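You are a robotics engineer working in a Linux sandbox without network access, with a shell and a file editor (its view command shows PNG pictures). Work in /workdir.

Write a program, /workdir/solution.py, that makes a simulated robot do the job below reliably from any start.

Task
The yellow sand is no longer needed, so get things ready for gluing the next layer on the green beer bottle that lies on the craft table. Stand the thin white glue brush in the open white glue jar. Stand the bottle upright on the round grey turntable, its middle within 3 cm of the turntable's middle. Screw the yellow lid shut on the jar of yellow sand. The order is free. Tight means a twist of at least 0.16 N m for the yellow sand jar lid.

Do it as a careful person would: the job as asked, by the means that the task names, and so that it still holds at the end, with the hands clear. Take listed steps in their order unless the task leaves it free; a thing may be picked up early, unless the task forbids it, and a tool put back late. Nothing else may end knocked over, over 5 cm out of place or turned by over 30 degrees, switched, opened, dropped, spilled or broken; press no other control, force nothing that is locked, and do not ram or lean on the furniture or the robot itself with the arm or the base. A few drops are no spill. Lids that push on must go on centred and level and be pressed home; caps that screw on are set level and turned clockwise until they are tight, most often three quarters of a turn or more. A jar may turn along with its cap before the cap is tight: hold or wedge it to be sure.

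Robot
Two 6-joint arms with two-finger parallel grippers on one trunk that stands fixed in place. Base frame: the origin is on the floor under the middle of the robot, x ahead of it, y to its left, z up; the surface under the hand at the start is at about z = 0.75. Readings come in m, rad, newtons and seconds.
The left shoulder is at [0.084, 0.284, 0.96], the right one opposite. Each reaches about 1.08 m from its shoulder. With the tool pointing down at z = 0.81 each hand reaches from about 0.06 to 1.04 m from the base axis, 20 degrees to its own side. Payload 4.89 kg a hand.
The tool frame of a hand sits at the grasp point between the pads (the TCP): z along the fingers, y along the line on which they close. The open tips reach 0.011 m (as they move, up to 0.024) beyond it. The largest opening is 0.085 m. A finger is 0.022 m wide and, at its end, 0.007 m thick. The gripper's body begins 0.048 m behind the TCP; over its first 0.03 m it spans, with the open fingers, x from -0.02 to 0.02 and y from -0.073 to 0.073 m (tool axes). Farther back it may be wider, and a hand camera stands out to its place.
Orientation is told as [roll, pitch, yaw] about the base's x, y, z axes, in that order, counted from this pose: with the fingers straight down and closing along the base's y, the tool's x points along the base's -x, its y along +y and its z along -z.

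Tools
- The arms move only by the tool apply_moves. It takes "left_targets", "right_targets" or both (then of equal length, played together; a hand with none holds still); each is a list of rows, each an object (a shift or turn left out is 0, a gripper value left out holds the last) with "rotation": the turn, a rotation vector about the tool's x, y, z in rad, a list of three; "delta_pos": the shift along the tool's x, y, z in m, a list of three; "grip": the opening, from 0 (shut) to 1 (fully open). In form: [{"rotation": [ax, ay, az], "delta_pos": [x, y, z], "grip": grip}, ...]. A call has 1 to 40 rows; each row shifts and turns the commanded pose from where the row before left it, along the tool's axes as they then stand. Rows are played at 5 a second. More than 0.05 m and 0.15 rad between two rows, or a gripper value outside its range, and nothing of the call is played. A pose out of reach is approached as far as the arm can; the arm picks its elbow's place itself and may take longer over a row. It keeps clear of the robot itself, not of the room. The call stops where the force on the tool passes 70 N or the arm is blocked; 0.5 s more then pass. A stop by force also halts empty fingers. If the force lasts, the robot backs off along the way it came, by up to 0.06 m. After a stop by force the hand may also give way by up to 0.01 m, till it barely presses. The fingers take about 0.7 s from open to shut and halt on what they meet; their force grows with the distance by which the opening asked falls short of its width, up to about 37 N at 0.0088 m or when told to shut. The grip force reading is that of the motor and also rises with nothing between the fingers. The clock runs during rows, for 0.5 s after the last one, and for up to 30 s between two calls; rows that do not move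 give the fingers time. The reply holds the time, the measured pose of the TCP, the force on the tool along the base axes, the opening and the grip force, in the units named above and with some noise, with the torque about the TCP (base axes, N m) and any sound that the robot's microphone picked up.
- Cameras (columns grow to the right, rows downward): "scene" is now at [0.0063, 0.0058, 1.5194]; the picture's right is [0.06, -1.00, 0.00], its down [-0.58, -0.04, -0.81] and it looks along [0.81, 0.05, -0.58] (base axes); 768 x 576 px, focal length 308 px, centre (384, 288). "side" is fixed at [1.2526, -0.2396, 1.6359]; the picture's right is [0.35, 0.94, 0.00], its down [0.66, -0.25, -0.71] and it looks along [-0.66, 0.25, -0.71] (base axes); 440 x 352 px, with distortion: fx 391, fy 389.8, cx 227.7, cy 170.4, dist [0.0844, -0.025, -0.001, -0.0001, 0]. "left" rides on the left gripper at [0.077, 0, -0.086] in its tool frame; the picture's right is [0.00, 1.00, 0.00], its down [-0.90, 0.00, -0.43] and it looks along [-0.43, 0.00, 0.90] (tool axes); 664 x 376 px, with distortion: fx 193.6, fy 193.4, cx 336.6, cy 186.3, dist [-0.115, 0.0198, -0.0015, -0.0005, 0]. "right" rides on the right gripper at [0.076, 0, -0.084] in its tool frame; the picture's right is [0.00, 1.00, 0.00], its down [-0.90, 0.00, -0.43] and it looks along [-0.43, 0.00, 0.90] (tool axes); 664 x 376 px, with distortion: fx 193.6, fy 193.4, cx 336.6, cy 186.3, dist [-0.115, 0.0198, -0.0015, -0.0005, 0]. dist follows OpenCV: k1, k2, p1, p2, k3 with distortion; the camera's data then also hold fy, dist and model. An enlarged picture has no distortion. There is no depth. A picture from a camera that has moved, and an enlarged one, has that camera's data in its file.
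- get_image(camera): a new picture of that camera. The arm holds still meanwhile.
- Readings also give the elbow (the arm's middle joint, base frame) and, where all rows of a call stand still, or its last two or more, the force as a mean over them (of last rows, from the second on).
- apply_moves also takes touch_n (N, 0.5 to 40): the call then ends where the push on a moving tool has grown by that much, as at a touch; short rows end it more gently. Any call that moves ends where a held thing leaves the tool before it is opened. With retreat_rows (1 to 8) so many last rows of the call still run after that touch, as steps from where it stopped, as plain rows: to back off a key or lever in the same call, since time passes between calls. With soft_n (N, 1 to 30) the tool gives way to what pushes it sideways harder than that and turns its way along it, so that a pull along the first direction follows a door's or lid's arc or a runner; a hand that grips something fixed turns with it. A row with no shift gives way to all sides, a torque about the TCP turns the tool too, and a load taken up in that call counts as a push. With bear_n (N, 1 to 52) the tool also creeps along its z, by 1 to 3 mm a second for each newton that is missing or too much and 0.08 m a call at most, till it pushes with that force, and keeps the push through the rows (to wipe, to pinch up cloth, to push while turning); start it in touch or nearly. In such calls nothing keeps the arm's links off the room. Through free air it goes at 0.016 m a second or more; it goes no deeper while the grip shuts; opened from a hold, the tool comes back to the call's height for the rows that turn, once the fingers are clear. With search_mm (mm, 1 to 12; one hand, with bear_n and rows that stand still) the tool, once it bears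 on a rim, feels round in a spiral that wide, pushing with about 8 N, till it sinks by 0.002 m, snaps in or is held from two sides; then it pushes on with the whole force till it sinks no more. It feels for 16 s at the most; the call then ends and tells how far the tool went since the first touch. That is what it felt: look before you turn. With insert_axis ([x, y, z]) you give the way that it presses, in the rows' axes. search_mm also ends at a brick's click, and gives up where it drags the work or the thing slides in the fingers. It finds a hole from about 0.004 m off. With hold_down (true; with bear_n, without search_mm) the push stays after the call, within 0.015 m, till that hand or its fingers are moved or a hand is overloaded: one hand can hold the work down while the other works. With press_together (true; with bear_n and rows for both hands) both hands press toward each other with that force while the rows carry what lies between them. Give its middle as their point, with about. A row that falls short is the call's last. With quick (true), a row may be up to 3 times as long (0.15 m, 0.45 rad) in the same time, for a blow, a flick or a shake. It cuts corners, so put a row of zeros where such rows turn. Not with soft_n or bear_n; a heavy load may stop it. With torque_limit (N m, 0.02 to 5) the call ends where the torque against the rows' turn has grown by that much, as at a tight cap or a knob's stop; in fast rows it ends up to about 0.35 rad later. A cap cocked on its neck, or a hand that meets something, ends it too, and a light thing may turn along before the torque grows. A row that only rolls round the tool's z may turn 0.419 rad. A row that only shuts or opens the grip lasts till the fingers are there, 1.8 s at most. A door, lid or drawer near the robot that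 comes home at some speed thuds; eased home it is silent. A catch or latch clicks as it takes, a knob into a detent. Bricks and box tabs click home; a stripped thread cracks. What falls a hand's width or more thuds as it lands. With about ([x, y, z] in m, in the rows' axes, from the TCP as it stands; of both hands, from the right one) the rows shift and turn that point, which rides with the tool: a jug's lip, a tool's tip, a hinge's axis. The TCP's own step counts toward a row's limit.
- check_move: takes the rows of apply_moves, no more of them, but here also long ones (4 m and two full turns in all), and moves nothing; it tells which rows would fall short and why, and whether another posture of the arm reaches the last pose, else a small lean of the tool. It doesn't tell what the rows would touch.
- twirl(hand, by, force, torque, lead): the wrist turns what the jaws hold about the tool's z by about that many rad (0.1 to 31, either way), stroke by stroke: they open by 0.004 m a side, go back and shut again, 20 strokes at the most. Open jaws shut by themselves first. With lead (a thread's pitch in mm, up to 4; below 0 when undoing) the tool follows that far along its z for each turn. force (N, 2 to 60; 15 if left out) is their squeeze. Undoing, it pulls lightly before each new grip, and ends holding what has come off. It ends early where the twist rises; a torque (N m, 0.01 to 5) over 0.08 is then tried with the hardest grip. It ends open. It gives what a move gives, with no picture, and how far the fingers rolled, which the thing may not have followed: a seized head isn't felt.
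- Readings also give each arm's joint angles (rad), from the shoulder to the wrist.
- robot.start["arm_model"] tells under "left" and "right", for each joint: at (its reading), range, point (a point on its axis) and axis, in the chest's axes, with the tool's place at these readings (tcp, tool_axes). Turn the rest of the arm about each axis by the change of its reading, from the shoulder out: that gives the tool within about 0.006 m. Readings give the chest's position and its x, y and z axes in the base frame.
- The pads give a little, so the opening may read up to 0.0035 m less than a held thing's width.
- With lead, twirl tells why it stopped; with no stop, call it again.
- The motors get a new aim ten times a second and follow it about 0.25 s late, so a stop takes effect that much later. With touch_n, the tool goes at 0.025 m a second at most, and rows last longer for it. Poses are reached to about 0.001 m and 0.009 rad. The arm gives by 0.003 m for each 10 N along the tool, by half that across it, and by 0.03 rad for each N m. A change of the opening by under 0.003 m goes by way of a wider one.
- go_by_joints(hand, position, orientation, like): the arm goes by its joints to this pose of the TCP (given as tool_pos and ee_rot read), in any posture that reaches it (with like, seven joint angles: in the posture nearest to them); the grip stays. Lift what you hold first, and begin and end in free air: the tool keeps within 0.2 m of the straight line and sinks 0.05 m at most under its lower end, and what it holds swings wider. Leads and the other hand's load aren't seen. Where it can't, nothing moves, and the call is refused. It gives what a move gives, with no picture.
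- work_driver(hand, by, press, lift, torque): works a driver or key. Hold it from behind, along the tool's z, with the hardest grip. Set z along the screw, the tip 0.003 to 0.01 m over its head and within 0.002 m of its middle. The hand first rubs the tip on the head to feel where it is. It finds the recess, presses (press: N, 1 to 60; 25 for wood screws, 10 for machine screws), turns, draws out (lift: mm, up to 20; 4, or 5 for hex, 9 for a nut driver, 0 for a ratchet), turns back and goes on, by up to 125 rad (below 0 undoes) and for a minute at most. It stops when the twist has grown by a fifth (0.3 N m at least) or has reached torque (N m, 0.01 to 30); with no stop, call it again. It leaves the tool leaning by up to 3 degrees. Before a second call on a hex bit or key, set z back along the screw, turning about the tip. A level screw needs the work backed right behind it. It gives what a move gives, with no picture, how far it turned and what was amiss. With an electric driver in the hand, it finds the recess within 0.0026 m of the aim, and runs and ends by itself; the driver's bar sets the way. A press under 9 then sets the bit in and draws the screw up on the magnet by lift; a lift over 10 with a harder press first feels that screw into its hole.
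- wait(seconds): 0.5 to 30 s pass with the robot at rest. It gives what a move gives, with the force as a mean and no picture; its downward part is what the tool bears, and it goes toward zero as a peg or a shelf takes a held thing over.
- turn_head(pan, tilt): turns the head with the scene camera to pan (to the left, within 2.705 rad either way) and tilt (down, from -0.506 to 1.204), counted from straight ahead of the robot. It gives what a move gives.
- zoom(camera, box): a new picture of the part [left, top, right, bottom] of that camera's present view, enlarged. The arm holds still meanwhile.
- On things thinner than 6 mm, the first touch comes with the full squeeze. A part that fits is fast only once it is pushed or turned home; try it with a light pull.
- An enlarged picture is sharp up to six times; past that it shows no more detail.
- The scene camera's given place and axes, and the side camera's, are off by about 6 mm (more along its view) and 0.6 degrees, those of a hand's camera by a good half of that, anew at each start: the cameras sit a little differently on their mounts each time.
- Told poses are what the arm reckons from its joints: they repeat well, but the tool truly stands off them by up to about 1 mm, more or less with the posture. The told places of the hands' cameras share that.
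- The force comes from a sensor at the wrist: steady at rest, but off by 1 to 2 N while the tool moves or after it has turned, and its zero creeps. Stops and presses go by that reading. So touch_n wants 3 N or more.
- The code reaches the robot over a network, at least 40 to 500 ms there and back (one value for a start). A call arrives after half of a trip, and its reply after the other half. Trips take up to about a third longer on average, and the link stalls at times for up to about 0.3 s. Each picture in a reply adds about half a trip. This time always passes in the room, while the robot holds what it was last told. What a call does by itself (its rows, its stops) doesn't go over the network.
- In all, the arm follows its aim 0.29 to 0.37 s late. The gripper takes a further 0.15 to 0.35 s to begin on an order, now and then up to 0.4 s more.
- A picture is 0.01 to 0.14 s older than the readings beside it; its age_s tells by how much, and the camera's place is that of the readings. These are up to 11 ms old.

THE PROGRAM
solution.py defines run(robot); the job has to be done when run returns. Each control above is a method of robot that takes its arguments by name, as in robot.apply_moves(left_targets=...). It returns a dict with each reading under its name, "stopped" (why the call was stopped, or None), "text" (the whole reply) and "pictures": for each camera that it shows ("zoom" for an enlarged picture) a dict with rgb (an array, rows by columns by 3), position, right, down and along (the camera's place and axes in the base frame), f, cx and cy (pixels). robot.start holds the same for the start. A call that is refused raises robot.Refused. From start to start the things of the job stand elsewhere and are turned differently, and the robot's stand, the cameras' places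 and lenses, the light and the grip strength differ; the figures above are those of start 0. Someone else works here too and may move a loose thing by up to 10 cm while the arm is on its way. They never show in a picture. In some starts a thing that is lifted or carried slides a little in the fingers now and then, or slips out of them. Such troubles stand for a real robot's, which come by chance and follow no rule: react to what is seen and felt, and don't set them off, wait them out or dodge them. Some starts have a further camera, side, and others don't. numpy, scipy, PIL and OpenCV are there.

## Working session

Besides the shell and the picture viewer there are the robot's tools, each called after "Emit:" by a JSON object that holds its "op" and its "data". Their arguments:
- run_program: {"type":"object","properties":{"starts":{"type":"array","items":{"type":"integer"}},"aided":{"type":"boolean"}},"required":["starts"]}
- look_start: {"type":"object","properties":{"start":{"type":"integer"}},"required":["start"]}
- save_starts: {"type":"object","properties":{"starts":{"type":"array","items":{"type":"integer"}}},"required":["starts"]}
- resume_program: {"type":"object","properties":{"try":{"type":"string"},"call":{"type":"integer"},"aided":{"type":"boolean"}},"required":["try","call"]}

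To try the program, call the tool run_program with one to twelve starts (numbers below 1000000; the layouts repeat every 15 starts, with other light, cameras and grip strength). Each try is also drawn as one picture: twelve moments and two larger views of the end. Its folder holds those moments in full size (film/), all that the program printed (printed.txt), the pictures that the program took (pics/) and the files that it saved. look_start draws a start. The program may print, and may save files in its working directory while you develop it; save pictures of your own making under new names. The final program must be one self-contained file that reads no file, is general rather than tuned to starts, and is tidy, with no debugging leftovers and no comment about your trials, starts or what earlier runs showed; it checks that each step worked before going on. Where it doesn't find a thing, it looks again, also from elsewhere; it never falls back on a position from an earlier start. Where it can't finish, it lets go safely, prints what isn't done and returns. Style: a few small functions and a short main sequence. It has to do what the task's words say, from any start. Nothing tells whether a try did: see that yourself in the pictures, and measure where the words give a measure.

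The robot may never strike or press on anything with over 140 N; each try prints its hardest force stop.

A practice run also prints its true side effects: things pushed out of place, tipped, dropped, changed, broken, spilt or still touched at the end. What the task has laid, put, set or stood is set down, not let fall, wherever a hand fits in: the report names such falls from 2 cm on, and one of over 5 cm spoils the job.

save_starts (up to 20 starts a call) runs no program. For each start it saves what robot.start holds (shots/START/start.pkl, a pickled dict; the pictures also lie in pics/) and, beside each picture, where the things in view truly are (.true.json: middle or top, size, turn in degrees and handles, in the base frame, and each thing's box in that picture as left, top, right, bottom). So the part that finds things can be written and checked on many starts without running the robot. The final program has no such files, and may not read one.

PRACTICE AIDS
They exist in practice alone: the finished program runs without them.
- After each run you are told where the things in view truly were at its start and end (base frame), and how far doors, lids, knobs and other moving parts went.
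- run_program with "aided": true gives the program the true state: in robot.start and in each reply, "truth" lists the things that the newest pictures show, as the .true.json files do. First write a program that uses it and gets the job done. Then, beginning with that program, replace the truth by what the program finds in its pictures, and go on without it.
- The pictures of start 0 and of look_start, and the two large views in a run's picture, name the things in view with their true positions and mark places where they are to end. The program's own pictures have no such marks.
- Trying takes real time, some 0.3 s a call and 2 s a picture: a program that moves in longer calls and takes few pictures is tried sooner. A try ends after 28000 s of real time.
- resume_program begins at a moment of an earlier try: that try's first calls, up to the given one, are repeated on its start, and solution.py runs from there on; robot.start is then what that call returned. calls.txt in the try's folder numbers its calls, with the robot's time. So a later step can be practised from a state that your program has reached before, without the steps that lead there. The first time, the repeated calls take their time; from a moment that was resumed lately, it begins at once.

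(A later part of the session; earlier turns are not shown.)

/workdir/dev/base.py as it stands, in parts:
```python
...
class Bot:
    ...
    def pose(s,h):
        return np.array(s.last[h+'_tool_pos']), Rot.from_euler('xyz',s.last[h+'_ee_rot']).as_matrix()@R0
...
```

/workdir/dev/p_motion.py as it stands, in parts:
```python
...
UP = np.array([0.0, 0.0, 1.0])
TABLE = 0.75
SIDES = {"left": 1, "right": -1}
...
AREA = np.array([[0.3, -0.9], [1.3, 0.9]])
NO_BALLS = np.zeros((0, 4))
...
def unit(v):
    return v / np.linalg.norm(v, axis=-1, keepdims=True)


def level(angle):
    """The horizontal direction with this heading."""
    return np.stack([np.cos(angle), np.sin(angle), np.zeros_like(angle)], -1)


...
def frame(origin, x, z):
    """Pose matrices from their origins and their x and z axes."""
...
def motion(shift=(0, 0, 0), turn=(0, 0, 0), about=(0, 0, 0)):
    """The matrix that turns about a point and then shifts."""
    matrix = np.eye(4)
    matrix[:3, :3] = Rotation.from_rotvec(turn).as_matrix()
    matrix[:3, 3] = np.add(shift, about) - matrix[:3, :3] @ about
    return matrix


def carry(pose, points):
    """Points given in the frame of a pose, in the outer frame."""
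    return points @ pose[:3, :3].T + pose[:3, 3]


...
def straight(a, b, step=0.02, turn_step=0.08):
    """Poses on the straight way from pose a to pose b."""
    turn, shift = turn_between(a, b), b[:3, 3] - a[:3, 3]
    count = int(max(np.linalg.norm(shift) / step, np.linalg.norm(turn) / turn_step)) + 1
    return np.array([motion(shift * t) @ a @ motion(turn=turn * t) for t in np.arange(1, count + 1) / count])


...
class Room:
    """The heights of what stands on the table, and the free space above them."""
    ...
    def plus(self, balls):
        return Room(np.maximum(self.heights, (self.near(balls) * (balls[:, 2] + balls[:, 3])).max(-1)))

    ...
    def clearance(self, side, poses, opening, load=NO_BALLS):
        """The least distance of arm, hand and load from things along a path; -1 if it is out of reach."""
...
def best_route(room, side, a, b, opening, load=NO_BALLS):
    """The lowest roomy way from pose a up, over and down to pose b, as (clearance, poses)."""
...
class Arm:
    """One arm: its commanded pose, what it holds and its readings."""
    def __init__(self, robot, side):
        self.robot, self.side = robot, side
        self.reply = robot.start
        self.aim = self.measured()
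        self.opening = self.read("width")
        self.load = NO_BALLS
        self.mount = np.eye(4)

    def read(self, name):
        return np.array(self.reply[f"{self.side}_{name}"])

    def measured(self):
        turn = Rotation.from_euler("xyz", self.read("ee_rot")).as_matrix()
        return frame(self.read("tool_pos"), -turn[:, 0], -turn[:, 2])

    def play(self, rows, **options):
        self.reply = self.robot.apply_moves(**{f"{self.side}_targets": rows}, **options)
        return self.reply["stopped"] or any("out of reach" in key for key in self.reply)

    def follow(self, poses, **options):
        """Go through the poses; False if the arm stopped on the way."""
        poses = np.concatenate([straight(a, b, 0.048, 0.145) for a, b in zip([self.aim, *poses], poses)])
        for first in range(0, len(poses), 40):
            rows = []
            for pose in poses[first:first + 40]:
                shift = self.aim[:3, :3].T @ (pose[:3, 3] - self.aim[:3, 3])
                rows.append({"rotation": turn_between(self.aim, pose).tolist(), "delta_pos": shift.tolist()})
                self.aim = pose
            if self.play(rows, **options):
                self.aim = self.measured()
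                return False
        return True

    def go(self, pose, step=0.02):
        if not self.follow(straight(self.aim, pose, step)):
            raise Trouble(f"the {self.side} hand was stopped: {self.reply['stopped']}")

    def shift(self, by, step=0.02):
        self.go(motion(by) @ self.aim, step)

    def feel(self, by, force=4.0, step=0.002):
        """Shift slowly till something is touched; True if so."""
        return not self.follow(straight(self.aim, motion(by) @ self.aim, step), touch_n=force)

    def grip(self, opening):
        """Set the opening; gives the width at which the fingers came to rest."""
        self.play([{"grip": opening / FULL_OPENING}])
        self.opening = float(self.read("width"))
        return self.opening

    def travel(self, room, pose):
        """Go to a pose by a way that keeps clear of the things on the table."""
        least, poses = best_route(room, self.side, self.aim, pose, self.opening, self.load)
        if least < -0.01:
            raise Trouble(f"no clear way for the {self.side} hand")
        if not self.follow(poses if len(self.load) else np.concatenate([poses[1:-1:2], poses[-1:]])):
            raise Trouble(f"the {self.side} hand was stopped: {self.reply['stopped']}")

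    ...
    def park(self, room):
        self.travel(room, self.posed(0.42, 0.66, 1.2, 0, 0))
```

View /workdir/out/a.png

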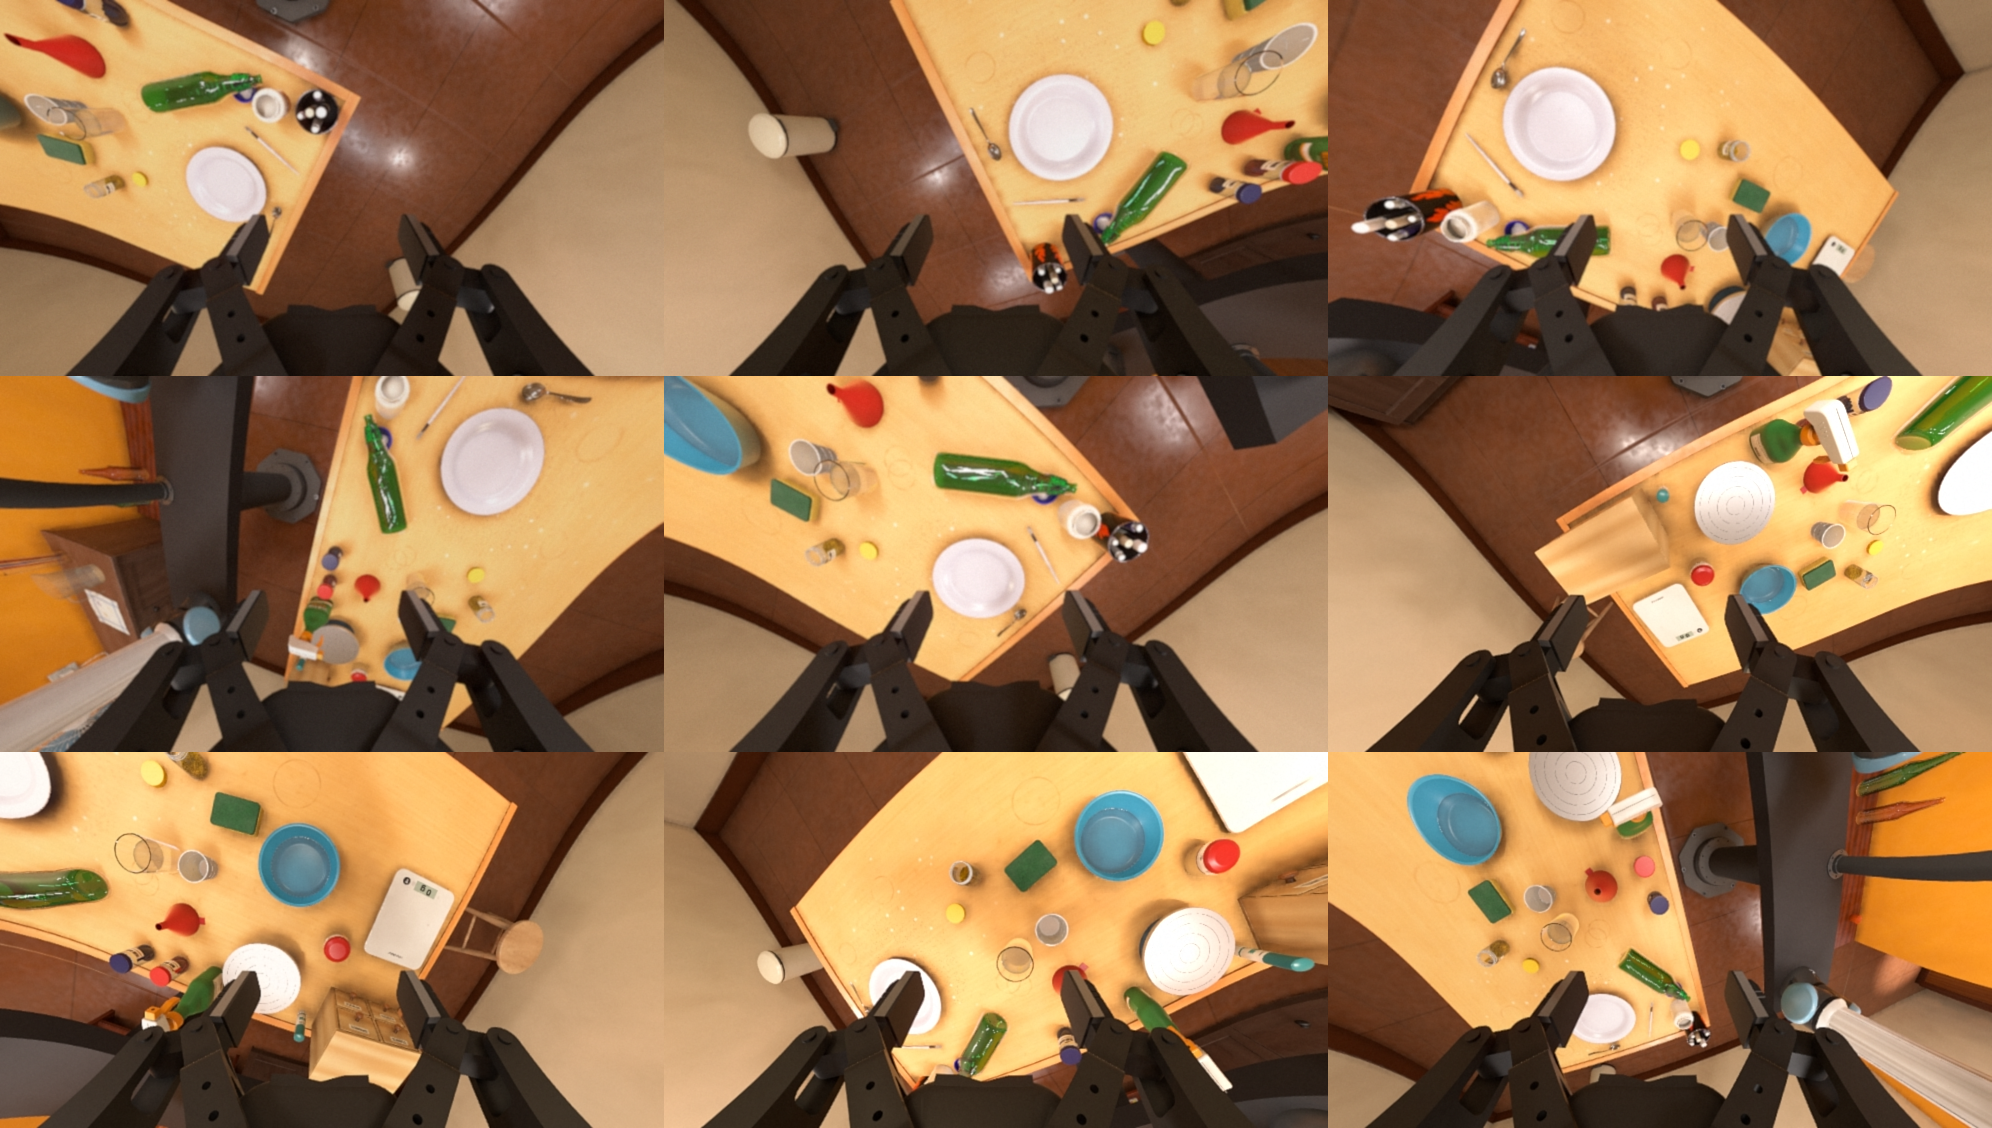

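```bash
cd /workdir; cat > dev/p_view.py <<'E'


# ---------------------------------------------------------------- pictures

class View:
    """A picture with its camera's pose (x to the right, y down, z ahead) and lens."""

    def __init__(self, camera, picture, mount=np.eye(4)):
        self.camera, self.rgb = camera, picture["rgb"]
        self.told = frame(picture["position"], unit(picture["right"]), unit(picture["along"]))
        self.pose = self.told @ mount
        self.focal = np.array([picture["f"], picture.get("fy", picture["f"])])
        self.centre = np.array([picture["cx"], picture["cy"]]) - 0.5
        self.dist = picture.get("dist", np.zeros(5))

    def local(self, points):
        return (points - self.pose[:3, 3]) @ self.pose[:3, :3]

    def project(self, points):
        """Pixels (column, row) of points; far outside the picture for points out of its field."""
        x, y, z = np.moveaxis(self.local(points), -1, 0)
        depth = np.maximum(z, 1e-6)
        x, y = x / depth, y / depth
        r2, (k1, k2, p1, p2, k3) = np.minimum(x * x + y * y, 9.0), self.dist
        scale = 1 + r2 * (k1 + r2 * (k2 + r2 * k3))
        bent = np.stack([x * scale + 2 * p1 * x * y + p2 * (r2 + 2 * x * x), y * scale + 2 * p2 * x * y + p1 * (r2 + 2 * y * y)], -1)
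        return np.where((r2 < 9.0)[..., None], bent * self.focal + self.centre, -1e4)

    def sample(self, image, points, outside=np.nan):
        """The values of an image of this view at points in space."""
        pixels = self.project(points).astype(np.float32).reshape(len(points), -1, 2)
        values = cv2.remap(image.astype(np.float32), pixels, None, cv2.INTER_LINEAR, borderValue=(outside,) * 4)
        return values.reshape(points.shape[:-1] + image.shape[2:])


def plane(height, cell, area=AREA):
    """A grid of points on a level plane."""
    x, y = np.meshgrid(*(np.arange(low, high, cell) for low, high in np.transpose(area)), indexing="ij")
    return np.stack([x, y, np.full_like(x, height)], -1)
E
cat > dev/t2.py <<'E'
exec(open('/workdir/dev/p_motion.py').read()); exec(open('/workdir/dev/p_view.py').read())
import pickle,time,sys
from PIL import Image
np.set_printoptions(precision=2,suppress=True,linewidth=200)
def hand_mask(v):
    H,W=v.rgb.shape[:2]; m=np.ones((H,W),np.float32)
    if v.camera!='scene':
        yy,xx=np.mgrid[:H,:W]; x=(xx-v.centre[0])/v.focal[0]; y=(yy-v.centre[1])/v.focal[1]
        m[(y>0.08)&((abs(x)>0.25)|(y>0.5))]=0
    return m
def marks(v,cell=0.00125):
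    pts=plane(TABLE+0.02,cell)
    g=v.sample(v.rgb[...,1:].mean(-1),pts,0).astype(np.uint8)
    ok=cv2.erode((v.sample(hand_mask(v),pts,0)>0.99).astype(np.uint8),np.ones((15,15)))
    sift=cv2.SIFT_create(contrastThreshold=0.015,enable_precise_upscale=True)
    k=list({kk.pt:kk for kk in sift.detect(g,ok)}.values())
    for kk in k: kk.angle=0
    k,d=sift.compute(g,k)
    P=np.array([[*(AREA[0]+np.array(kk.pt)[::-1]*cell),TABLE+0.02] for kk in k])
    return P,d,np.array([kk.size*cell for kk in k])
def calibrate(V):
    M=[marks(v) for v in V]; rows=[]
    for i,j in combinations(range(len(V)),2):
        for m in cv2.BFMatcher(cv2.NORM_L2,crossCheck=True).match(M[i][1],M[j][1]):
            a,b=M[i][0][m.queryIdx],M[j][0][m.trainIdx]
            if np.linalg.norm(a-b)<0.04 and m.distance<250: rows.append((i,j,*unit(V[i].local(a)),*unit(V[j].local(b)),M[i][2][m.queryIdx]))
    rows=np.array(rows); I,J=rows[:,:2].astype(int).T
    cams=['left','right','scene']; 
    def mounts(x): return {c:motion(x[6*k:6*k+3]*0.003,x[6*k+3:6*k+6]*0.005) for k,c in enumerate(cams)}
    def res(x):
        m=mounts(x); T=np.array([v.told@m[v.camera] for v in V])
        a=np.einsum('nij,nj->ni',T[I,:3,:3],rows[:,2:5]); b=np.einsum('nij,nj->ni',T[J,:3,:3],rows[:,5:8])
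        return (unit(np.cross(a,b))*(T[I,:3,3]-T[J,:3,3])).sum(1)
    x=np.zeros(18)
    for s in (0.004,0.002,0.001):
        def f(x):
            r=res(x)/s; return np.r_[np.sign(r)*np.sqrt(np.log1p(r*r)),x*0.5]
        x=optimize.least_squares(f,x).x
    print(len(rows),'med res mm',np.median(abs(res(x*0)))*1000,np.median(abs(res(x)))*1000)
    for k,c in enumerate(cams): print('  ',c,x[6*k:6*k+3]*3,np.degrees(x[6*k+3:6*k+6]*0.005))
    return mounts(x)
def liderr(V,T):
    c=np.array(T['yellow sand jar lid']['centre']); out=[]
    for v in V:
        pts=plane(0.758,0.0005,[c[:2]-0.04,c[:2]+0.04]); im=v.sample(v.rgb,pts)
        if np.isnan(im).any() or v.sample(hand_mask(v),pts,0).min()<1: continue
        y=(im[...,1]-im[...,2])/im[...,1].clip(1); lo,hi=np.percentile(y,[35,90]); m=y>(lo+hi)/2
        L,n=ndimage.label(m); m=L==L[80,80]
        out.append((v.camera[0],tuple(((pts[m].mean(0)-c)[:2]*1000).round(1).tolist())))
    return out
for s in (0,7,9,10,11,13):
    P,T=pickle.load(open(f'/workdir/runs/008_start{s}/survey.pkl','rb'))
    V=[View(p['cam'],p) for p in P]; t=time.time(); print('=====',s)
    print(liderr(V,T))
    m=calibrate(V); V=[View(p['cam'],p,m[p['cam']]) for p in P]
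    print(liderr(V,T),round(time.time()-t,1))
E
python3 dev/t2.py
```

```text
===== 0
[('s', (1.4, 2.3)), ('l', (-3.4, -3.8)), ('r', (-5.5, -7.6)), ('r', (-6.3, -5.7)), ('r', (-3.9, -5.1))]
1510 med res mm 5.44116263675846 0.9464554529059659
   left [-1.28 -1.42  2.5 ] [ 0.46 -0.12  0.28]
   right [ -2.96  -1.2  -11.2 ] [-0.01 -0.13  0.19]
   scene [-0.54 -2.22 -7.2 ] [-0.2   0.24  0.31]
[('s', (0.2, -2.7)), ('l', (-0.9, -0.2)), ('r', (-0.5, 0.1)), ('r', (1.0, -0.8)), ('r', (-0.9, -0.2))] 27.3
===== 7
[('s', (7.3, 7.0)), ('l', (-4.4, 1.1)), ('l', (3.0, 6.9)), ('l', (-0.0, 5.3)), ('l', (-4.8, -1.5)), ('r', (-3.4, 3.9)), ('r', (6.4, 1.3)), ('r', (-3.2, 2.4))]
687 med res mm 4.703518622882594 0.9500571667094004
   left [ 1.59  0.99 -3.09] [-0.29  0.14  0.14]
   right [5.76 0.25 6.65] [-0.14 -0.2   0.07]
   scene [  4.42  -0.03 -16.77] [-0.42  0.04  0.54]
[('s', (-2.9, 0.8)), ('l', (-2.5, 2.3)), ('l', (-0.6, 2.7)), ('l', (-0.5, 0.8)), ('l', (-3.2, 0.5)), ('r', (-2.9, -2.4)), ('r', (1.5, -2.5)), ('r', (-1.7, -0.5))] 12.3
===== 9
[('s', (-19.5, -7.7)), ('l', (0.2, 3.1)), ('l', (-10.5, 7.8)), ('r', (-4.4, 3.3))]
957 med res mm 3.9423923805239363 1.3732216058527091
   left [ 0.29  1.99 -4.84] [ 0.02 -0.26 -0.11]
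   right [ 0.56 -4.99  2.08] [ 0.15 -0.11  0.2 ]
   scene [ 1.95 -7.24 -7.89] [ 0.2  -0.59 -0.01]
[('s', (-4.1, 2.2)), ('l', (-3.4, 5.6)), ('l', (-0.8, 3.5)), ('l', (-3.3, 2.8)), ('r', (0.2, -0.5))] 10.8
===== 10
[('s', (3.2, -7.9)), ('l', (2.3, 1.6)), ('l', (1.8, 2.8)), ('l', (2.9, 0.9)), ('l', (-2.9, 0.3)), ('r', (-3.5, -0.8)), ('r', (3.5, -2.4)), ('r', (-3.3, -0.4))]
1149 med res mm 3.9830836427262177 1.7088339903424676
   left [ 1.52 -2.55  1.31] [-0.27 -0.13 -0.22]
   right [1.92 2.51 4.41] [ 0.18 -0.05  0.1 ]
   scene [-2.6   5.38  4.94] [ 0.06 -0.2  -0.48]
[('s', (-4.4, -0.3)), ('l', (4.9, 1.9)), ('l', (2.5, 6.3)), ('l', (3.1, 1.2)), ('l', (-2.5, 1.4)), ('r', (-2.6, -4.8)), ('r', (0.9, -3.8)), ('r', (-2.3, -2.9))] 10.6
===== 11
[('s', (-22.1, -1.0)), ('l', (-2.5, 4.4)), ('r', (-2.4, 0.9))]
551 med res mm 6.624550998987455 1.2997094910772304
   left [2.4  0.61 1.1 ] [-0.05  0.36 -0.  ]
   right [ 5.36 -3.3  -6.11] [ 0.01 -0.04 -0.18]
   scene [-0.59 -5.84 -3.84] [0.37 0.05 0.19]
[('s', (-4.6, -1.6)), ('l', (-0.5, -0.7)), ('r', (-0.2, -4.1))] 10.8
===== 13
[('s', (5.4, 8.2)), ('l', (4.2, -2.2)), ('r', (-3.0, -5.9)), ('r', (-4.1, -3.7)), ('r', (-2.0, -3.8))]
1241 med res mm 6.188875186467584 1.0564020800439937
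   left [-3.21  0.73 -3.45] [-0.3  -0.12 -0.22]
   right [-1.7   0.51 -5.18] [ 0.32 -0.09  0.17]
   scene [-2.06 -0.99 -1.48] [0.23 0.59 0.62]
[('s', (-0.7, 0.2)), ('l', (0.2, 0.2)), ('r', (-2.6, -3.6)), ('r', (1.0, -2.6)), ('r', (-2.2, -2.2))] 11.6
```

```bash
cd /workdir; python3 - <<'E'
s=open('dev/p_motion.py').read()
s=s.replace('''            if self.play(rows, **options):
                self.aim = self.measured()
                return False
        return True
''','''            if self.play(rows, **options):
                self.aim = self.measured()
                return False
            if not self.pressing:
                self.aim = frame(self.read("tool_pos"), self.aim[:3, 0], self.aim[:3, 2])
        return True
''').replace("        self.load = NO_BALLS\n        self.mount","        self.load = NO_BALLS\n        self.pressing = False\n        self.mount")
open('dev/p_motion.py','w').write(s)
E
cat > dev/t_phys.py <<'E'

import pickle, time
np.set_printoptions(precision=3,suppress=True,linewidth=200)
def ball(x,y,z,r): return [x,y,z,r]
def column(x,y,top,r): return [[x,y,top-r,r]]
def known_room(d):
    B=column(.578,.404,.843,.034)+column(.545,.495,.875,.048)+column(.8,-.005,.85,.036)+column(.815,-.095,.81,.03)+column(.55,.005,.831,.025)+column(.558,-.09,.831,.025)+column(.677,-.076,.835,.04)+column(.545,-.435,.85,.015)
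    B+=column(.54,-.188,.975,.03)+column(.58,-.18,.975,.03)+column(.873,.105,.83,.025)
    r=Room(np.zeros((len(Room.XS),len(Room.YS)))).plus(np.array(B)+[*d,0,0])
    H=r.heights; X,Y=np.meshgrid(Room.XS-d[0],Room.YS-d[1],indexing='ij')
    H[(abs(X-.585)<.085)&(abs(Y+.58)<.11)]=.925
    H[np.hypot(X-.635,Y+.305)<.09]=.812; H[np.hypot(X-.846,Y-.343)<.117]=.772
    return Room(H)
def bottle_balls(T):
    s=np.array([.037,.07,.1,.13,.16,.2,.23,.26]); r=np.array([.038]*5+[.025,.02,.018])
    return np.c_[carry(T,s[:,None]*UP),r]
def plan_bottle(room,foot,axis,goal):
    out=[]
    for side,flip,tilt,lean in product(SIDES,(1,-1),(0.3,),(0,-0.25,0.25)):
        s=0.135
        z=np.array([-np.cos(tilt),0,-np.sin(tilt)]); x=flip*np.array([-np.sin(tilt),0,np.cos(tilt)])
        rel=frame(s*UP-0.002*z,x,z)
        lying=frame(foot,UP,axis)@motion(turn=lean*UP); g=lying@rel
        c1=room.clearance(side,straight(motion(-0.12*g[:3,2])@g,g),0.085)
        load=bottle_balls(np.linalg.inv(rel))
        for az in np.arange(0,6.28,0.2618):
            p=frame(goal,level(az),UP)@rel
            c2=room.clearance(side,np.concatenate([straight(motion(0.05*UP)@p,p),straight(p,motion(-0.1*p[:3,2])@p)]),0.085)
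            if min(c1,c2)>0:
                c3,P=best_route(room,side,motion(0.05*UP)@g,motion(0.06*UP)@p,0.075,load)
                out.append((min(c1,c2,c3),c1,c2,c3,side,flip,lean,round(np.degrees(az)-180),len(P),g,p,load))
    return sorted(out,key=lambda o:-o[0])
def run(robot):
    room=known_room((0,0)); arms={s:Arm(robot,s) for s in SIDES}; pics={}
    def shot(tag,cam,box=None,name=None):
        r=robot.zoom(camera=cam,box=box) if box else robot.get_image(camera=cam)
        pics[tag]=r['pictures']['zoom' if box else cam]
        print(tag,[(t['centre'],t['yaw'],t['tilt']) for t in r.get('truth',[]) if t['name']==name])
    def show(a,tag): print(tag,a.reply['t'],a.read('tool_pos'),a.read('force'),a.read('torque'),a.read('width'),a.read('grasp_force'),[k for k in a.reply if not k.startswith(('left','right','chest','head'))][3:])
    for a in arms.values(): a.park(room)
    robot.turn_head(pan=0,tilt=0.8)
    axis=level(np.radians(122.)); foot=np.array([.614,.24,.7875])-0.139*axis
    c=plan_bottle(room,foot,axis,np.array([.635,-.305,.812]))[0]; print(c[:9])
    a=arms[c[4]]; g,p,load=c[9:]
    a.travel(room,motion(-0.12*g[:3,2])@g); shot('b_hover',a.side); shot('fingers',a.side,[222,190,452,320])
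    a.go(g,0.01); show(a,'at'); a.grip(0); show(a,'grip'); shot('b_grip',a.side,name='beer bottle'); a.load=load
    a.shift(0.05*UP,0.01); show(a,'lift'); shot('b_lift',a.side,name='beer bottle')
    a.travel(room,motion(0.06*UP)@p); show(a,'over'); shot('b_over',a.side,name='beer bottle'); shot('b_scene','scene',[400,160,640,340],name='beer bottle')
    a.shift(-0.045*UP,0.01); print(a.feel(-0.03*UP)); show(a,'down')
    a.grip(0.085); a.load=NO_BALLS; show(a,'open'); a.shift(-0.1*p[:3,2],0.01); shot('b_done',a.side,name='beer bottle')
    room=room.plus(bottle_balls(frame(np.array([.635,-.305,.812]),level(0.),UP))); a.park(room)
    a=arms['left']; axis=level(np.radians(70.)); tip=np.array([.693,.432,.754])-0.0915*axis
    tilt=0.7; best=[]
    for flip in (1,-1):
        z=np.array([-np.cos(tilt),0,-np.sin(tilt)]); x=flip*np.array([-np.sin(tilt),0,np.cos(tilt)])
        corner=0.0238*z+0.011*np.array([-np.sin(tilt),0,np.cos(tilt)])
        rel=frame(0.125*UP+[-0.003,0,0]-corner,x,z); g=frame(tip,UP,axis)@rel
        c1=room.clearance('left',straight(motion(0.08*UP)@g,g),0.03)
        for az in np.arange(0,6.28,0.2618):
            p=frame(np.array([.578,.404,.757]),level(az),UP)@rel
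            c2=room.clearance('left',straight(motion(0.12*UP)@p,p),0.03)
            best.append((min(c1,c2),c1,c2,flip,np.degrees(az)-180,g,p,rel))
    c=max(best,key=lambda b:b[0]+0.01*b[2]); print(c[:5]); g,p,rel=c[5:]
    a.grip(0.03); a.travel(room,motion(0.08*UP)@g); shot('r_hover','left')
    a.shift(-0.07*UP,0.01); print(a.feel(-0.015*UP)); show(a,'touch'); a.shift(0.001*UP); a.grip(0); show(a,'grip'); shot('r_grip','left',name='glue brush')
    a.load=np.c_[carry(np.linalg.inv(rel),np.linspace(0,0.18,10)[:,None]*UP),[0.005]*10]
    a.shift(0.05*UP,0.01); shot('r_lift','left',name='glue brush')
    a.travel(room,motion(0.12*UP)@p); shot('r_over','left',name='glue brush'); shot('r_scene','scene',[180,200,380,350],name='glue brush')
    a.shift(-0.03*UP,0.01)
    for k in range(11):
        t=a.feel(-0.01*UP,3); show(a,'in')
        if t: break
    shot('r_in','left',name='glue brush')
    a.grip(0.03); a.load=NO_BALLS; a.shift(-0.08*p[:3,2],0.01); shot('r_done','left',name='glue brush')
    a.park(room); shot('end','scene',[164,108,604,438],name='glue brush')
    pickle.dump(pics,open('pics.pkl','wb'))
E
cat dev/p_motion.py dev/p_view.py dev/t_phys.py > solution.py
python3 - <<'E'
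exec(open('/workdir/solution.py').read())
for d in [(0,0),(-.05,-.1),(.05,-.05)]:
    room=known_room(d); axis=level(np.radians(122.)); foot=np.array([.614+d[0],.24+d[1],.7875])-0.139*axis
    t=time.time(); o=plan_bottle(room,foot,axis,np.array([.635+d[0],-.305+d[1],.812])); print(d,len(o),time.time()-t)
    for c in o[:8]: print('  ',np.array(c[:4]),c[4:9])
    print('   left:',[(round(c[0],3),*c[5:9]) for c in o if c[4]=='left'][:4])
E
```

```text
(0, 0) 6 0.8953113555908203
   [0.03  0.072 0.031 0.03 ] ('right', -1, -0.25, 15, 66)
   [0.03  0.062 0.031 0.03 ] ('right', -1, 0, 15, 69)
   [0.017 0.062 0.017 0.03 ] ('right', -1, 0, 0, 70)
   [0.017 0.072 0.017 0.03 ] ('right', -1, -0.25, 0, 67)
   [0.006 0.026 0.006 0.015] ('right', 1, 0, 90, 83)
   [0.006 0.036 0.006 0.015] ('right', 1, -0.25, 90, 82)
   left: []
(-0.05, -0.1) 3 0.4771237373352051
   [0.008 0.016 0.008 0.026] ('right', 1, 0.25, 75, 73)
   [-0.004  0.026  0.008 -0.004] ('right', 1, 0, 75, 74)
   [-1.     0.036  0.008 -1.   ] ('right', 1, -0.25, 75, 47)
   left: []
(0.05, -0.05) 8 0.9306282997131348
   [0.026 0.036 0.031 0.026] ('right', 1, -0.25, 15, 63)
   [0.026 0.072 0.031 0.026] ('right', -1, -0.25, 15, 63)
   [0.026 0.062 0.031 0.026] ('right', -1, 0, 15, 67)
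   [0.026 0.026 0.031 0.026] ('right', 1, 0, 15, 67)
   [0.017 0.062 0.017 0.03 ] ('right', -1, 0, 0, 71)
   [0.017 0.072 0.017 0.03 ] ('right', -1, -0.25, 0, 68)
   [0.006 0.026 0.006 0.026] ('right', 1, 0, 90, 72)
   [0.006 0.036 0.006 0.026] ('right', 1, -0.25, 90, 70)
   left: []
```

```bash
cd /workdir; ls; ls dev runs; cat dev/p_motion.py
```

```text
dev
out
pics
runs
shots
solution.py
start0
dev:
base.py
kin_check.py
mont.py
p_motion.py
p_view.py
t1.py
t2.py
t_phys.py
t_survey.py
truth.py

runs:
002_start0
003_start0
004_start3
005_start3
006_start3
007_start3
008_start0
008_start10
008_start11
008_start13
008_start7
008_start9
"""Craft table: stand the bottle on the turntable, screw the sand jar shut, stand the brush in the glue."""
from itertools import combinations, product

import cv2
import numpy as np
from scipy import ndimage, optimize
from scipy.spatial.transform import Rotation

UP = np.array([0.0, 0.0, 1.0])
TABLE = 0.75
SIDES = {"left": 1, "right": -1}
UPPER_ARM, FOREARM, WRIST_SIDE, WRIST_OUT, HAND = 0.425, 0.392, 0.134, 0.1, 0.242
FULL_OPENING = 0.085
AREA = np.array([[0.3, -0.9], [1.3, 0.9]])
NO_BALLS = np.zeros((0, 4))


class Trouble(Exception):
    """A step did not work out."""


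# ---------------------------------------------------------------- geometry

def unit(v):
    return v / np.linalg.norm(v, axis=-1, keepdims=True)


def level(angle):
    """The horizontal direction with this heading."""
    return np.stack([np.cos(angle), np.sin(angle), np.zeros_like(angle)], -1)


def heading(v):
    return np.arctan2(v[1], v[0])


def frame(origin, x, z):
    """Pose matrices from their origins and their x and z axes."""
    origin, x, z = np.broadcast_arrays(origin, x, z)
    poses = np.zeros(origin.shape[:-1] + (4, 4))
    poses[..., :3, :] = np.stack([x, np.cross(z, x), z, origin], -1)
    poses[..., 3, 3] = 1
    return poses


def motion(shift=(0, 0, 0), turn=(0, 0, 0), about=(0, 0, 0)):
    """The matrix that turns about a point and then shifts."""
    matrix = np.eye(4)
    matrix[:3, :3] = Rotation.from_rotvec(turn).as_matrix()
    matrix[:3, 3] = np.add(shift, about) - matrix[:3, :3] @ about
    return matrix


def carry(pose, points):
    """Points given in the frame of a pose, in the outer frame."""
    return points @ pose[:3, :3].T + pose[:3, 3]


def turn_between(a, b):
    return Rotation.from_matrix(a[:3, :3].T @ b[:3, :3]).as_rotvec()


def straight(a, b, step=0.02, turn_step=0.08):
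    """Poses on the straight way from pose a to pose b."""
    turn, shift = turn_between(a, b), b[:3, 3] - a[:3, 3]
    count = int(max(np.linalg.norm(shift) / step, np.linalg.norm(turn) / turn_step)) + 1
    return np.array([motion(shift * t) @ a @ motion(turn=turn * t) for t in np.arange(1, count + 1) / count])


def tip_reach(opening):
    """How far the fingertips stand beyond the TCP."""
    return 0.024 - 0.013 * (opening / FULL_OPENING) ** 2.6


# ---------------------------------------------------------------- the arm's shape and reach

def arm_plane(side, places, ways):
    """For TCP places and finger directions: the arm's base, its plane's axes and its middle wrist axis."""
    base = np.array([0.06, 0.42 * SIDES[side], 0.96])
    x, y, _ = (places - HAND * ways - base).T
    out = level(np.arctan2(y, x) + SIDES[side] * np.arcsin(np.minimum(WRIST_SIDE / np.hypot(x, y), 1)))
    across = np.cross(UP, out)
    return base, out, across, unit(np.cross(ways, across))


def rolled(side, places, ways, rolls):
    """Tool poses from TCP places, finger directions and angles of the last joint."""
    axis = arm_plane(side, places, ways)[3]
    rolls = np.asarray(rolls)[..., None]
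    return frame(places, -axis * np.cos(rolls) - np.cross(ways, axis) * np.sin(rolls), ways)


def roll_of(side, poses):
    axis = arm_plane(side, poses[..., :3, 3], poses[..., :3, 2])[3]
    return np.arctan2((axis * poses[..., :3, 1]).sum(-1), -(axis * poses[..., :3, 0]).sum(-1))


def arm_balls(side, poses):
    """Centres and radii of balls that cover the arm's links along a path; None if it can't follow the path."""
    places, ways = poses[:, :3, 3], poses[:, :3, 2]
    base, out, across, axis = arm_plane(side, places, ways)
    inward = -SIDES[side] * across
    wrist = places - HAND * ways - WRIST_OUT * axis
    end = wrist - WRIST_SIDE * inward
    span = np.linalg.norm(end - base, axis=1)
    ahead = ((end - base) * out).sum(1)
    if (span.max() > UPPER_ARM + FOREARM - 0.006 or ahead.min() < 0.12 or abs((ways * across).sum(1)).max() > 0.87
            or ((ways * out).sum(1) < -0.6).any() or abs(np.unwrap(roll_of(side, poses))).max() > 2.97):
        return None
    rise = np.arcsin((end[:, 2] - base[2]) / span) + np.arccos((span**2 + UPPER_ARM**2 - FOREARM**2) / (2 * span * UPPER_ARM))
    elbow = base + UPPER_ARM * (np.cos(rise)[:, None] * out + np.sin(rise)[:, None] * UP)
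    links = [(elbow + 0.15 * inward, elbow - 0.02 * inward, 0.065, 4), (elbow, end, 0.045, 9),
             (end - 0.03 * inward, wrist, 0.045, 5), (wrist - 0.03 * axis, wrist + WRIST_OUT * axis, 0.045, 4)]
    centres = np.concatenate([np.linspace(a, b, n, axis=1) for a, b, _, n in links], 1)
    return centres, np.concatenate([[radius] * n for _, _, radius, n in links])


def hand_balls(opening):
    """Balls (x, y, z, radius in the tool frame) that cover the fingers, and balls that cover the rest of the hand."""
    half, tip = opening / 2, tip_reach(opening)
    fingers = [(x, s * (half + 0.004), tip - z, 0.006) for x, s, z in product((-0.006, 0.006), (-1, 1), (0.005, 0.02, 0.035))]
    knuckles = [(0, s * y, z, 0.017) for s in (-1, 1) for y, z in ((half + 0.012, tip - 0.05), (0.035 + half / 2, -0.06), (0.05, -0.085))]
    body = [(0, 0, -0.075, 0.027), (0.083, 0, -0.098, 0.024), (-0.043, 0, -0.11, 0.024)]
    return np.array(fingers), np.array(knuckles + body + [(0, 0, -z, 0.043) for z in np.arange(0.115, 0.28, 0.04)])


class Room:
    """The heights of what stands on the table, and the free space above them."""
    CELL = 0.01
    XS, YS = (np.arange(low, high, 0.01) for low, high in AREA.T)
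    ZS = TABLE + np.arange(0, 0.5, 0.01)

    def __init__(self, heights):
        self.heights = heights
        self.free = ndimage.distance_transform_edt(self.ZS >= heights[..., None]) * self.CELL - self.CELL / 2

    def near(self, balls, margin=0.0):
        """The cells under some balls."""
        distance = np.hypot(self.XS[:, None, None] - balls[:, 0], self.YS[:, None] - balls[:, 1])
        return distance < balls[:, 3] + margin

    def without(self, balls, margin=0.015):
        return Room(np.where(self.near(balls, margin).any(-1), 0, self.heights))

    def plus(self, balls):
        return Room(np.maximum(self.heights, (self.near(balls) * (balls[:, 2] + balls[:, 3])).max(-1)))

    def gap(self, points):
        """Distances from points to the nearest thing, the table top aside."""
        cells = (points - [*AREA[0], TABLE]) / self.CELL
        return ndimage.map_coordinates(self.free, np.moveaxis(cells, -1, 0), order=1, mode="nearest")

    def clearance(self, side, poses, opening, load=NO_BALLS):
        """The least distance of arm, hand and load from things along a path; -1 if it is out of reach."""
        links = arm_balls(side, poses)
        if links is None:
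            return -1.0
        fingers, body = hand_balls(opening)
        balls = np.vstack([fingers, load, body])
        centres = np.concatenate([np.einsum("nij,kj->nki", poses[:, :3, :3], balls[:, :3]) + poses[:, None, :3, 3], links[0]], 1)
        radii = np.concatenate([balls[:, 3], links[1]])
        over_table = (centres[..., 2] - radii - TABLE)[:, len(fingers) + len(load):]
        return min((self.gap(centres) - radii).min(), 2 * over_table.min())


def sweep(side, a, b):
    """Poses from a to b that turn the last joint the way its range allows."""
    roll_a, roll_b = roll_of(side, a), roll_of(side, b)
    bend = np.arccos(np.clip(a[:3, 2] @ b[:3, 2], -1, 1))
    count = int(max(np.linalg.norm(b[:3, 3] - a[:3, 3]) / 0.02, (abs(roll_b - roll_a) + bend) / 0.07)) + 1
    t = np.arange(1, count + 1)[:, None] / count
    return rolled(side, a[:3, 3] * (1 - t) + b[:3, 3] * t, unit(a[:3, 2] * (1 - t) + b[:3, 2] * t), roll_a + (roll_b - roll_a) * t[:, 0])


def raised(side, pose, height, pull):
    """The pose lifted to a height and drawn toward the shoulder by a share of that lift."""
    lift = height - pose[2, 3]
    return motion(lift * (UP - pull * arm_plane(side, pose[:3, 3], pose[:3, 2])[1])) @ pose


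def best_route(room, side, a, b, opening, load=NO_BALLS):
    """The lowest roomy way from pose a up, over and down to pose b, as (clearance, poses)."""
    routes = []
    for lift, pull in product((0.0, 0.04, 0.08, 0.13, 0.19, 0.26), (0.0, 0.5, 1.2)):
        over_a, over_b = (raised(side, pose, max(a[2, 3], b[2, 3]) + lift, pull) for pose in (a, b))
        over = sweep(side, over_a, over_b)
        poses = np.concatenate([straight(a, over_a), over, straight(over_b, b)])
        least = room.clearance(side, poses, opening, load)
        merit = min(least, 0.04) + 0.5 * min(room.clearance(side, over, opening, load), 0.06) - 0.02 * lift - 0.001 * pull
        routes.append((merit, least, poses))
    return max(routes, key=lambda route: route[0])[1:]


# ---------------------------------------------------------------- moving a hand

class Arm:
    """One arm: its commanded pose, what it holds and its readings."""

    def __init__(self, robot, side):
        self.robot, self.side = robot, side
        self.reply = robot.start
        self.aim = self.measured()
        self.opening = self.read("width")
        self.load = NO_BALLS
        self.pressing = False
        self.mount = np.eye(4)

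    def read(self, name):
        return np.array(self.reply[f"{self.side}_{name}"])

    def measured(self):
        turn = Rotation.from_euler("xyz", self.read("ee_rot")).as_matrix()
        return frame(self.read("tool_pos"), -turn[:, 0], -turn[:, 2])

    def play(self, rows, **options):
        self.reply = self.robot.apply_moves(**{f"{self.side}_targets": rows}, **options)
        return self.reply["stopped"] or any("out of reach" in key for key in self.reply)

    def follow(self, poses, **options):
        """Go through the poses; False if the arm stopped on the way."""
        poses = np.concatenate([straight(a, b, 0.048, 0.145) for a, b in zip([self.aim, *poses], poses)])
        for first in range(0, len(poses), 40):
            rows = []
            for pose in poses[first:first + 40]:
                shift = self.aim[:3, :3].T @ (pose[:3, 3] - self.aim[:3, 3])
                rows.append({"rotation": turn_between(self.aim, pose).tolist(), "delta_pos": shift.tolist()})
                self.aim = pose
            if self.play(rows, **options):
                self.aim = self.measured()
                return False
            if not self.pressing:
                self.aim = frame(self.read("tool_pos"), self.aim[:3, 0], self.aim[:3, 2])
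        return True

    def go(self, pose, step=0.02):
        if not self.follow(straight(self.aim, pose, step)):
            raise Trouble(f"the {self.side} hand was stopped: {self.reply['stopped']}")

    def shift(self, by, step=0.02):
        self.go(motion(by) @ self.aim, step)

    def feel(self, by, force=4.0, step=0.002):
        """Shift slowly till something is touched; True if so."""
        return not self.follow(straight(self.aim, motion(by) @ self.aim, step), touch_n=force)

    def grip(self, opening):
        """Set the opening; gives the width at which the fingers came to rest."""
        self.play([{"grip": opening / FULL_OPENING}])
        self.opening = float(self.read("width"))
        return self.opening

    def travel(self, room, pose):
        """Go to a pose by a way that keeps clear of the things on the table."""
        least, poses = best_route(room, self.side, self.aim, pose, self.opening, self.load)
        if least < -0.01:
            raise Trouble(f"no clear way for the {self.side} hand")
        if not self.follow(poses if len(self.load) else np.concatenate([poses[1:-1:2], poses[-1:]])):
            raise Trouble(f"the {self.side} hand was stopped: {self.reply['stopped']}")

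    def posed(self, x, y, z, tilt, roll):
        """A pose on this arm's own side (y counts outward), with the fingers tilted ahead."""
        sign = SIDES[self.side]
        return rolled(self.side, np.array([x, y * sign, z]), np.array([np.sin(tilt), 0, -np.cos(tilt)]), roll * sign)

    def park(self, room):
        self.travel(room, self.posed(0.42, 0.66, 1.2, 0, 0))
```

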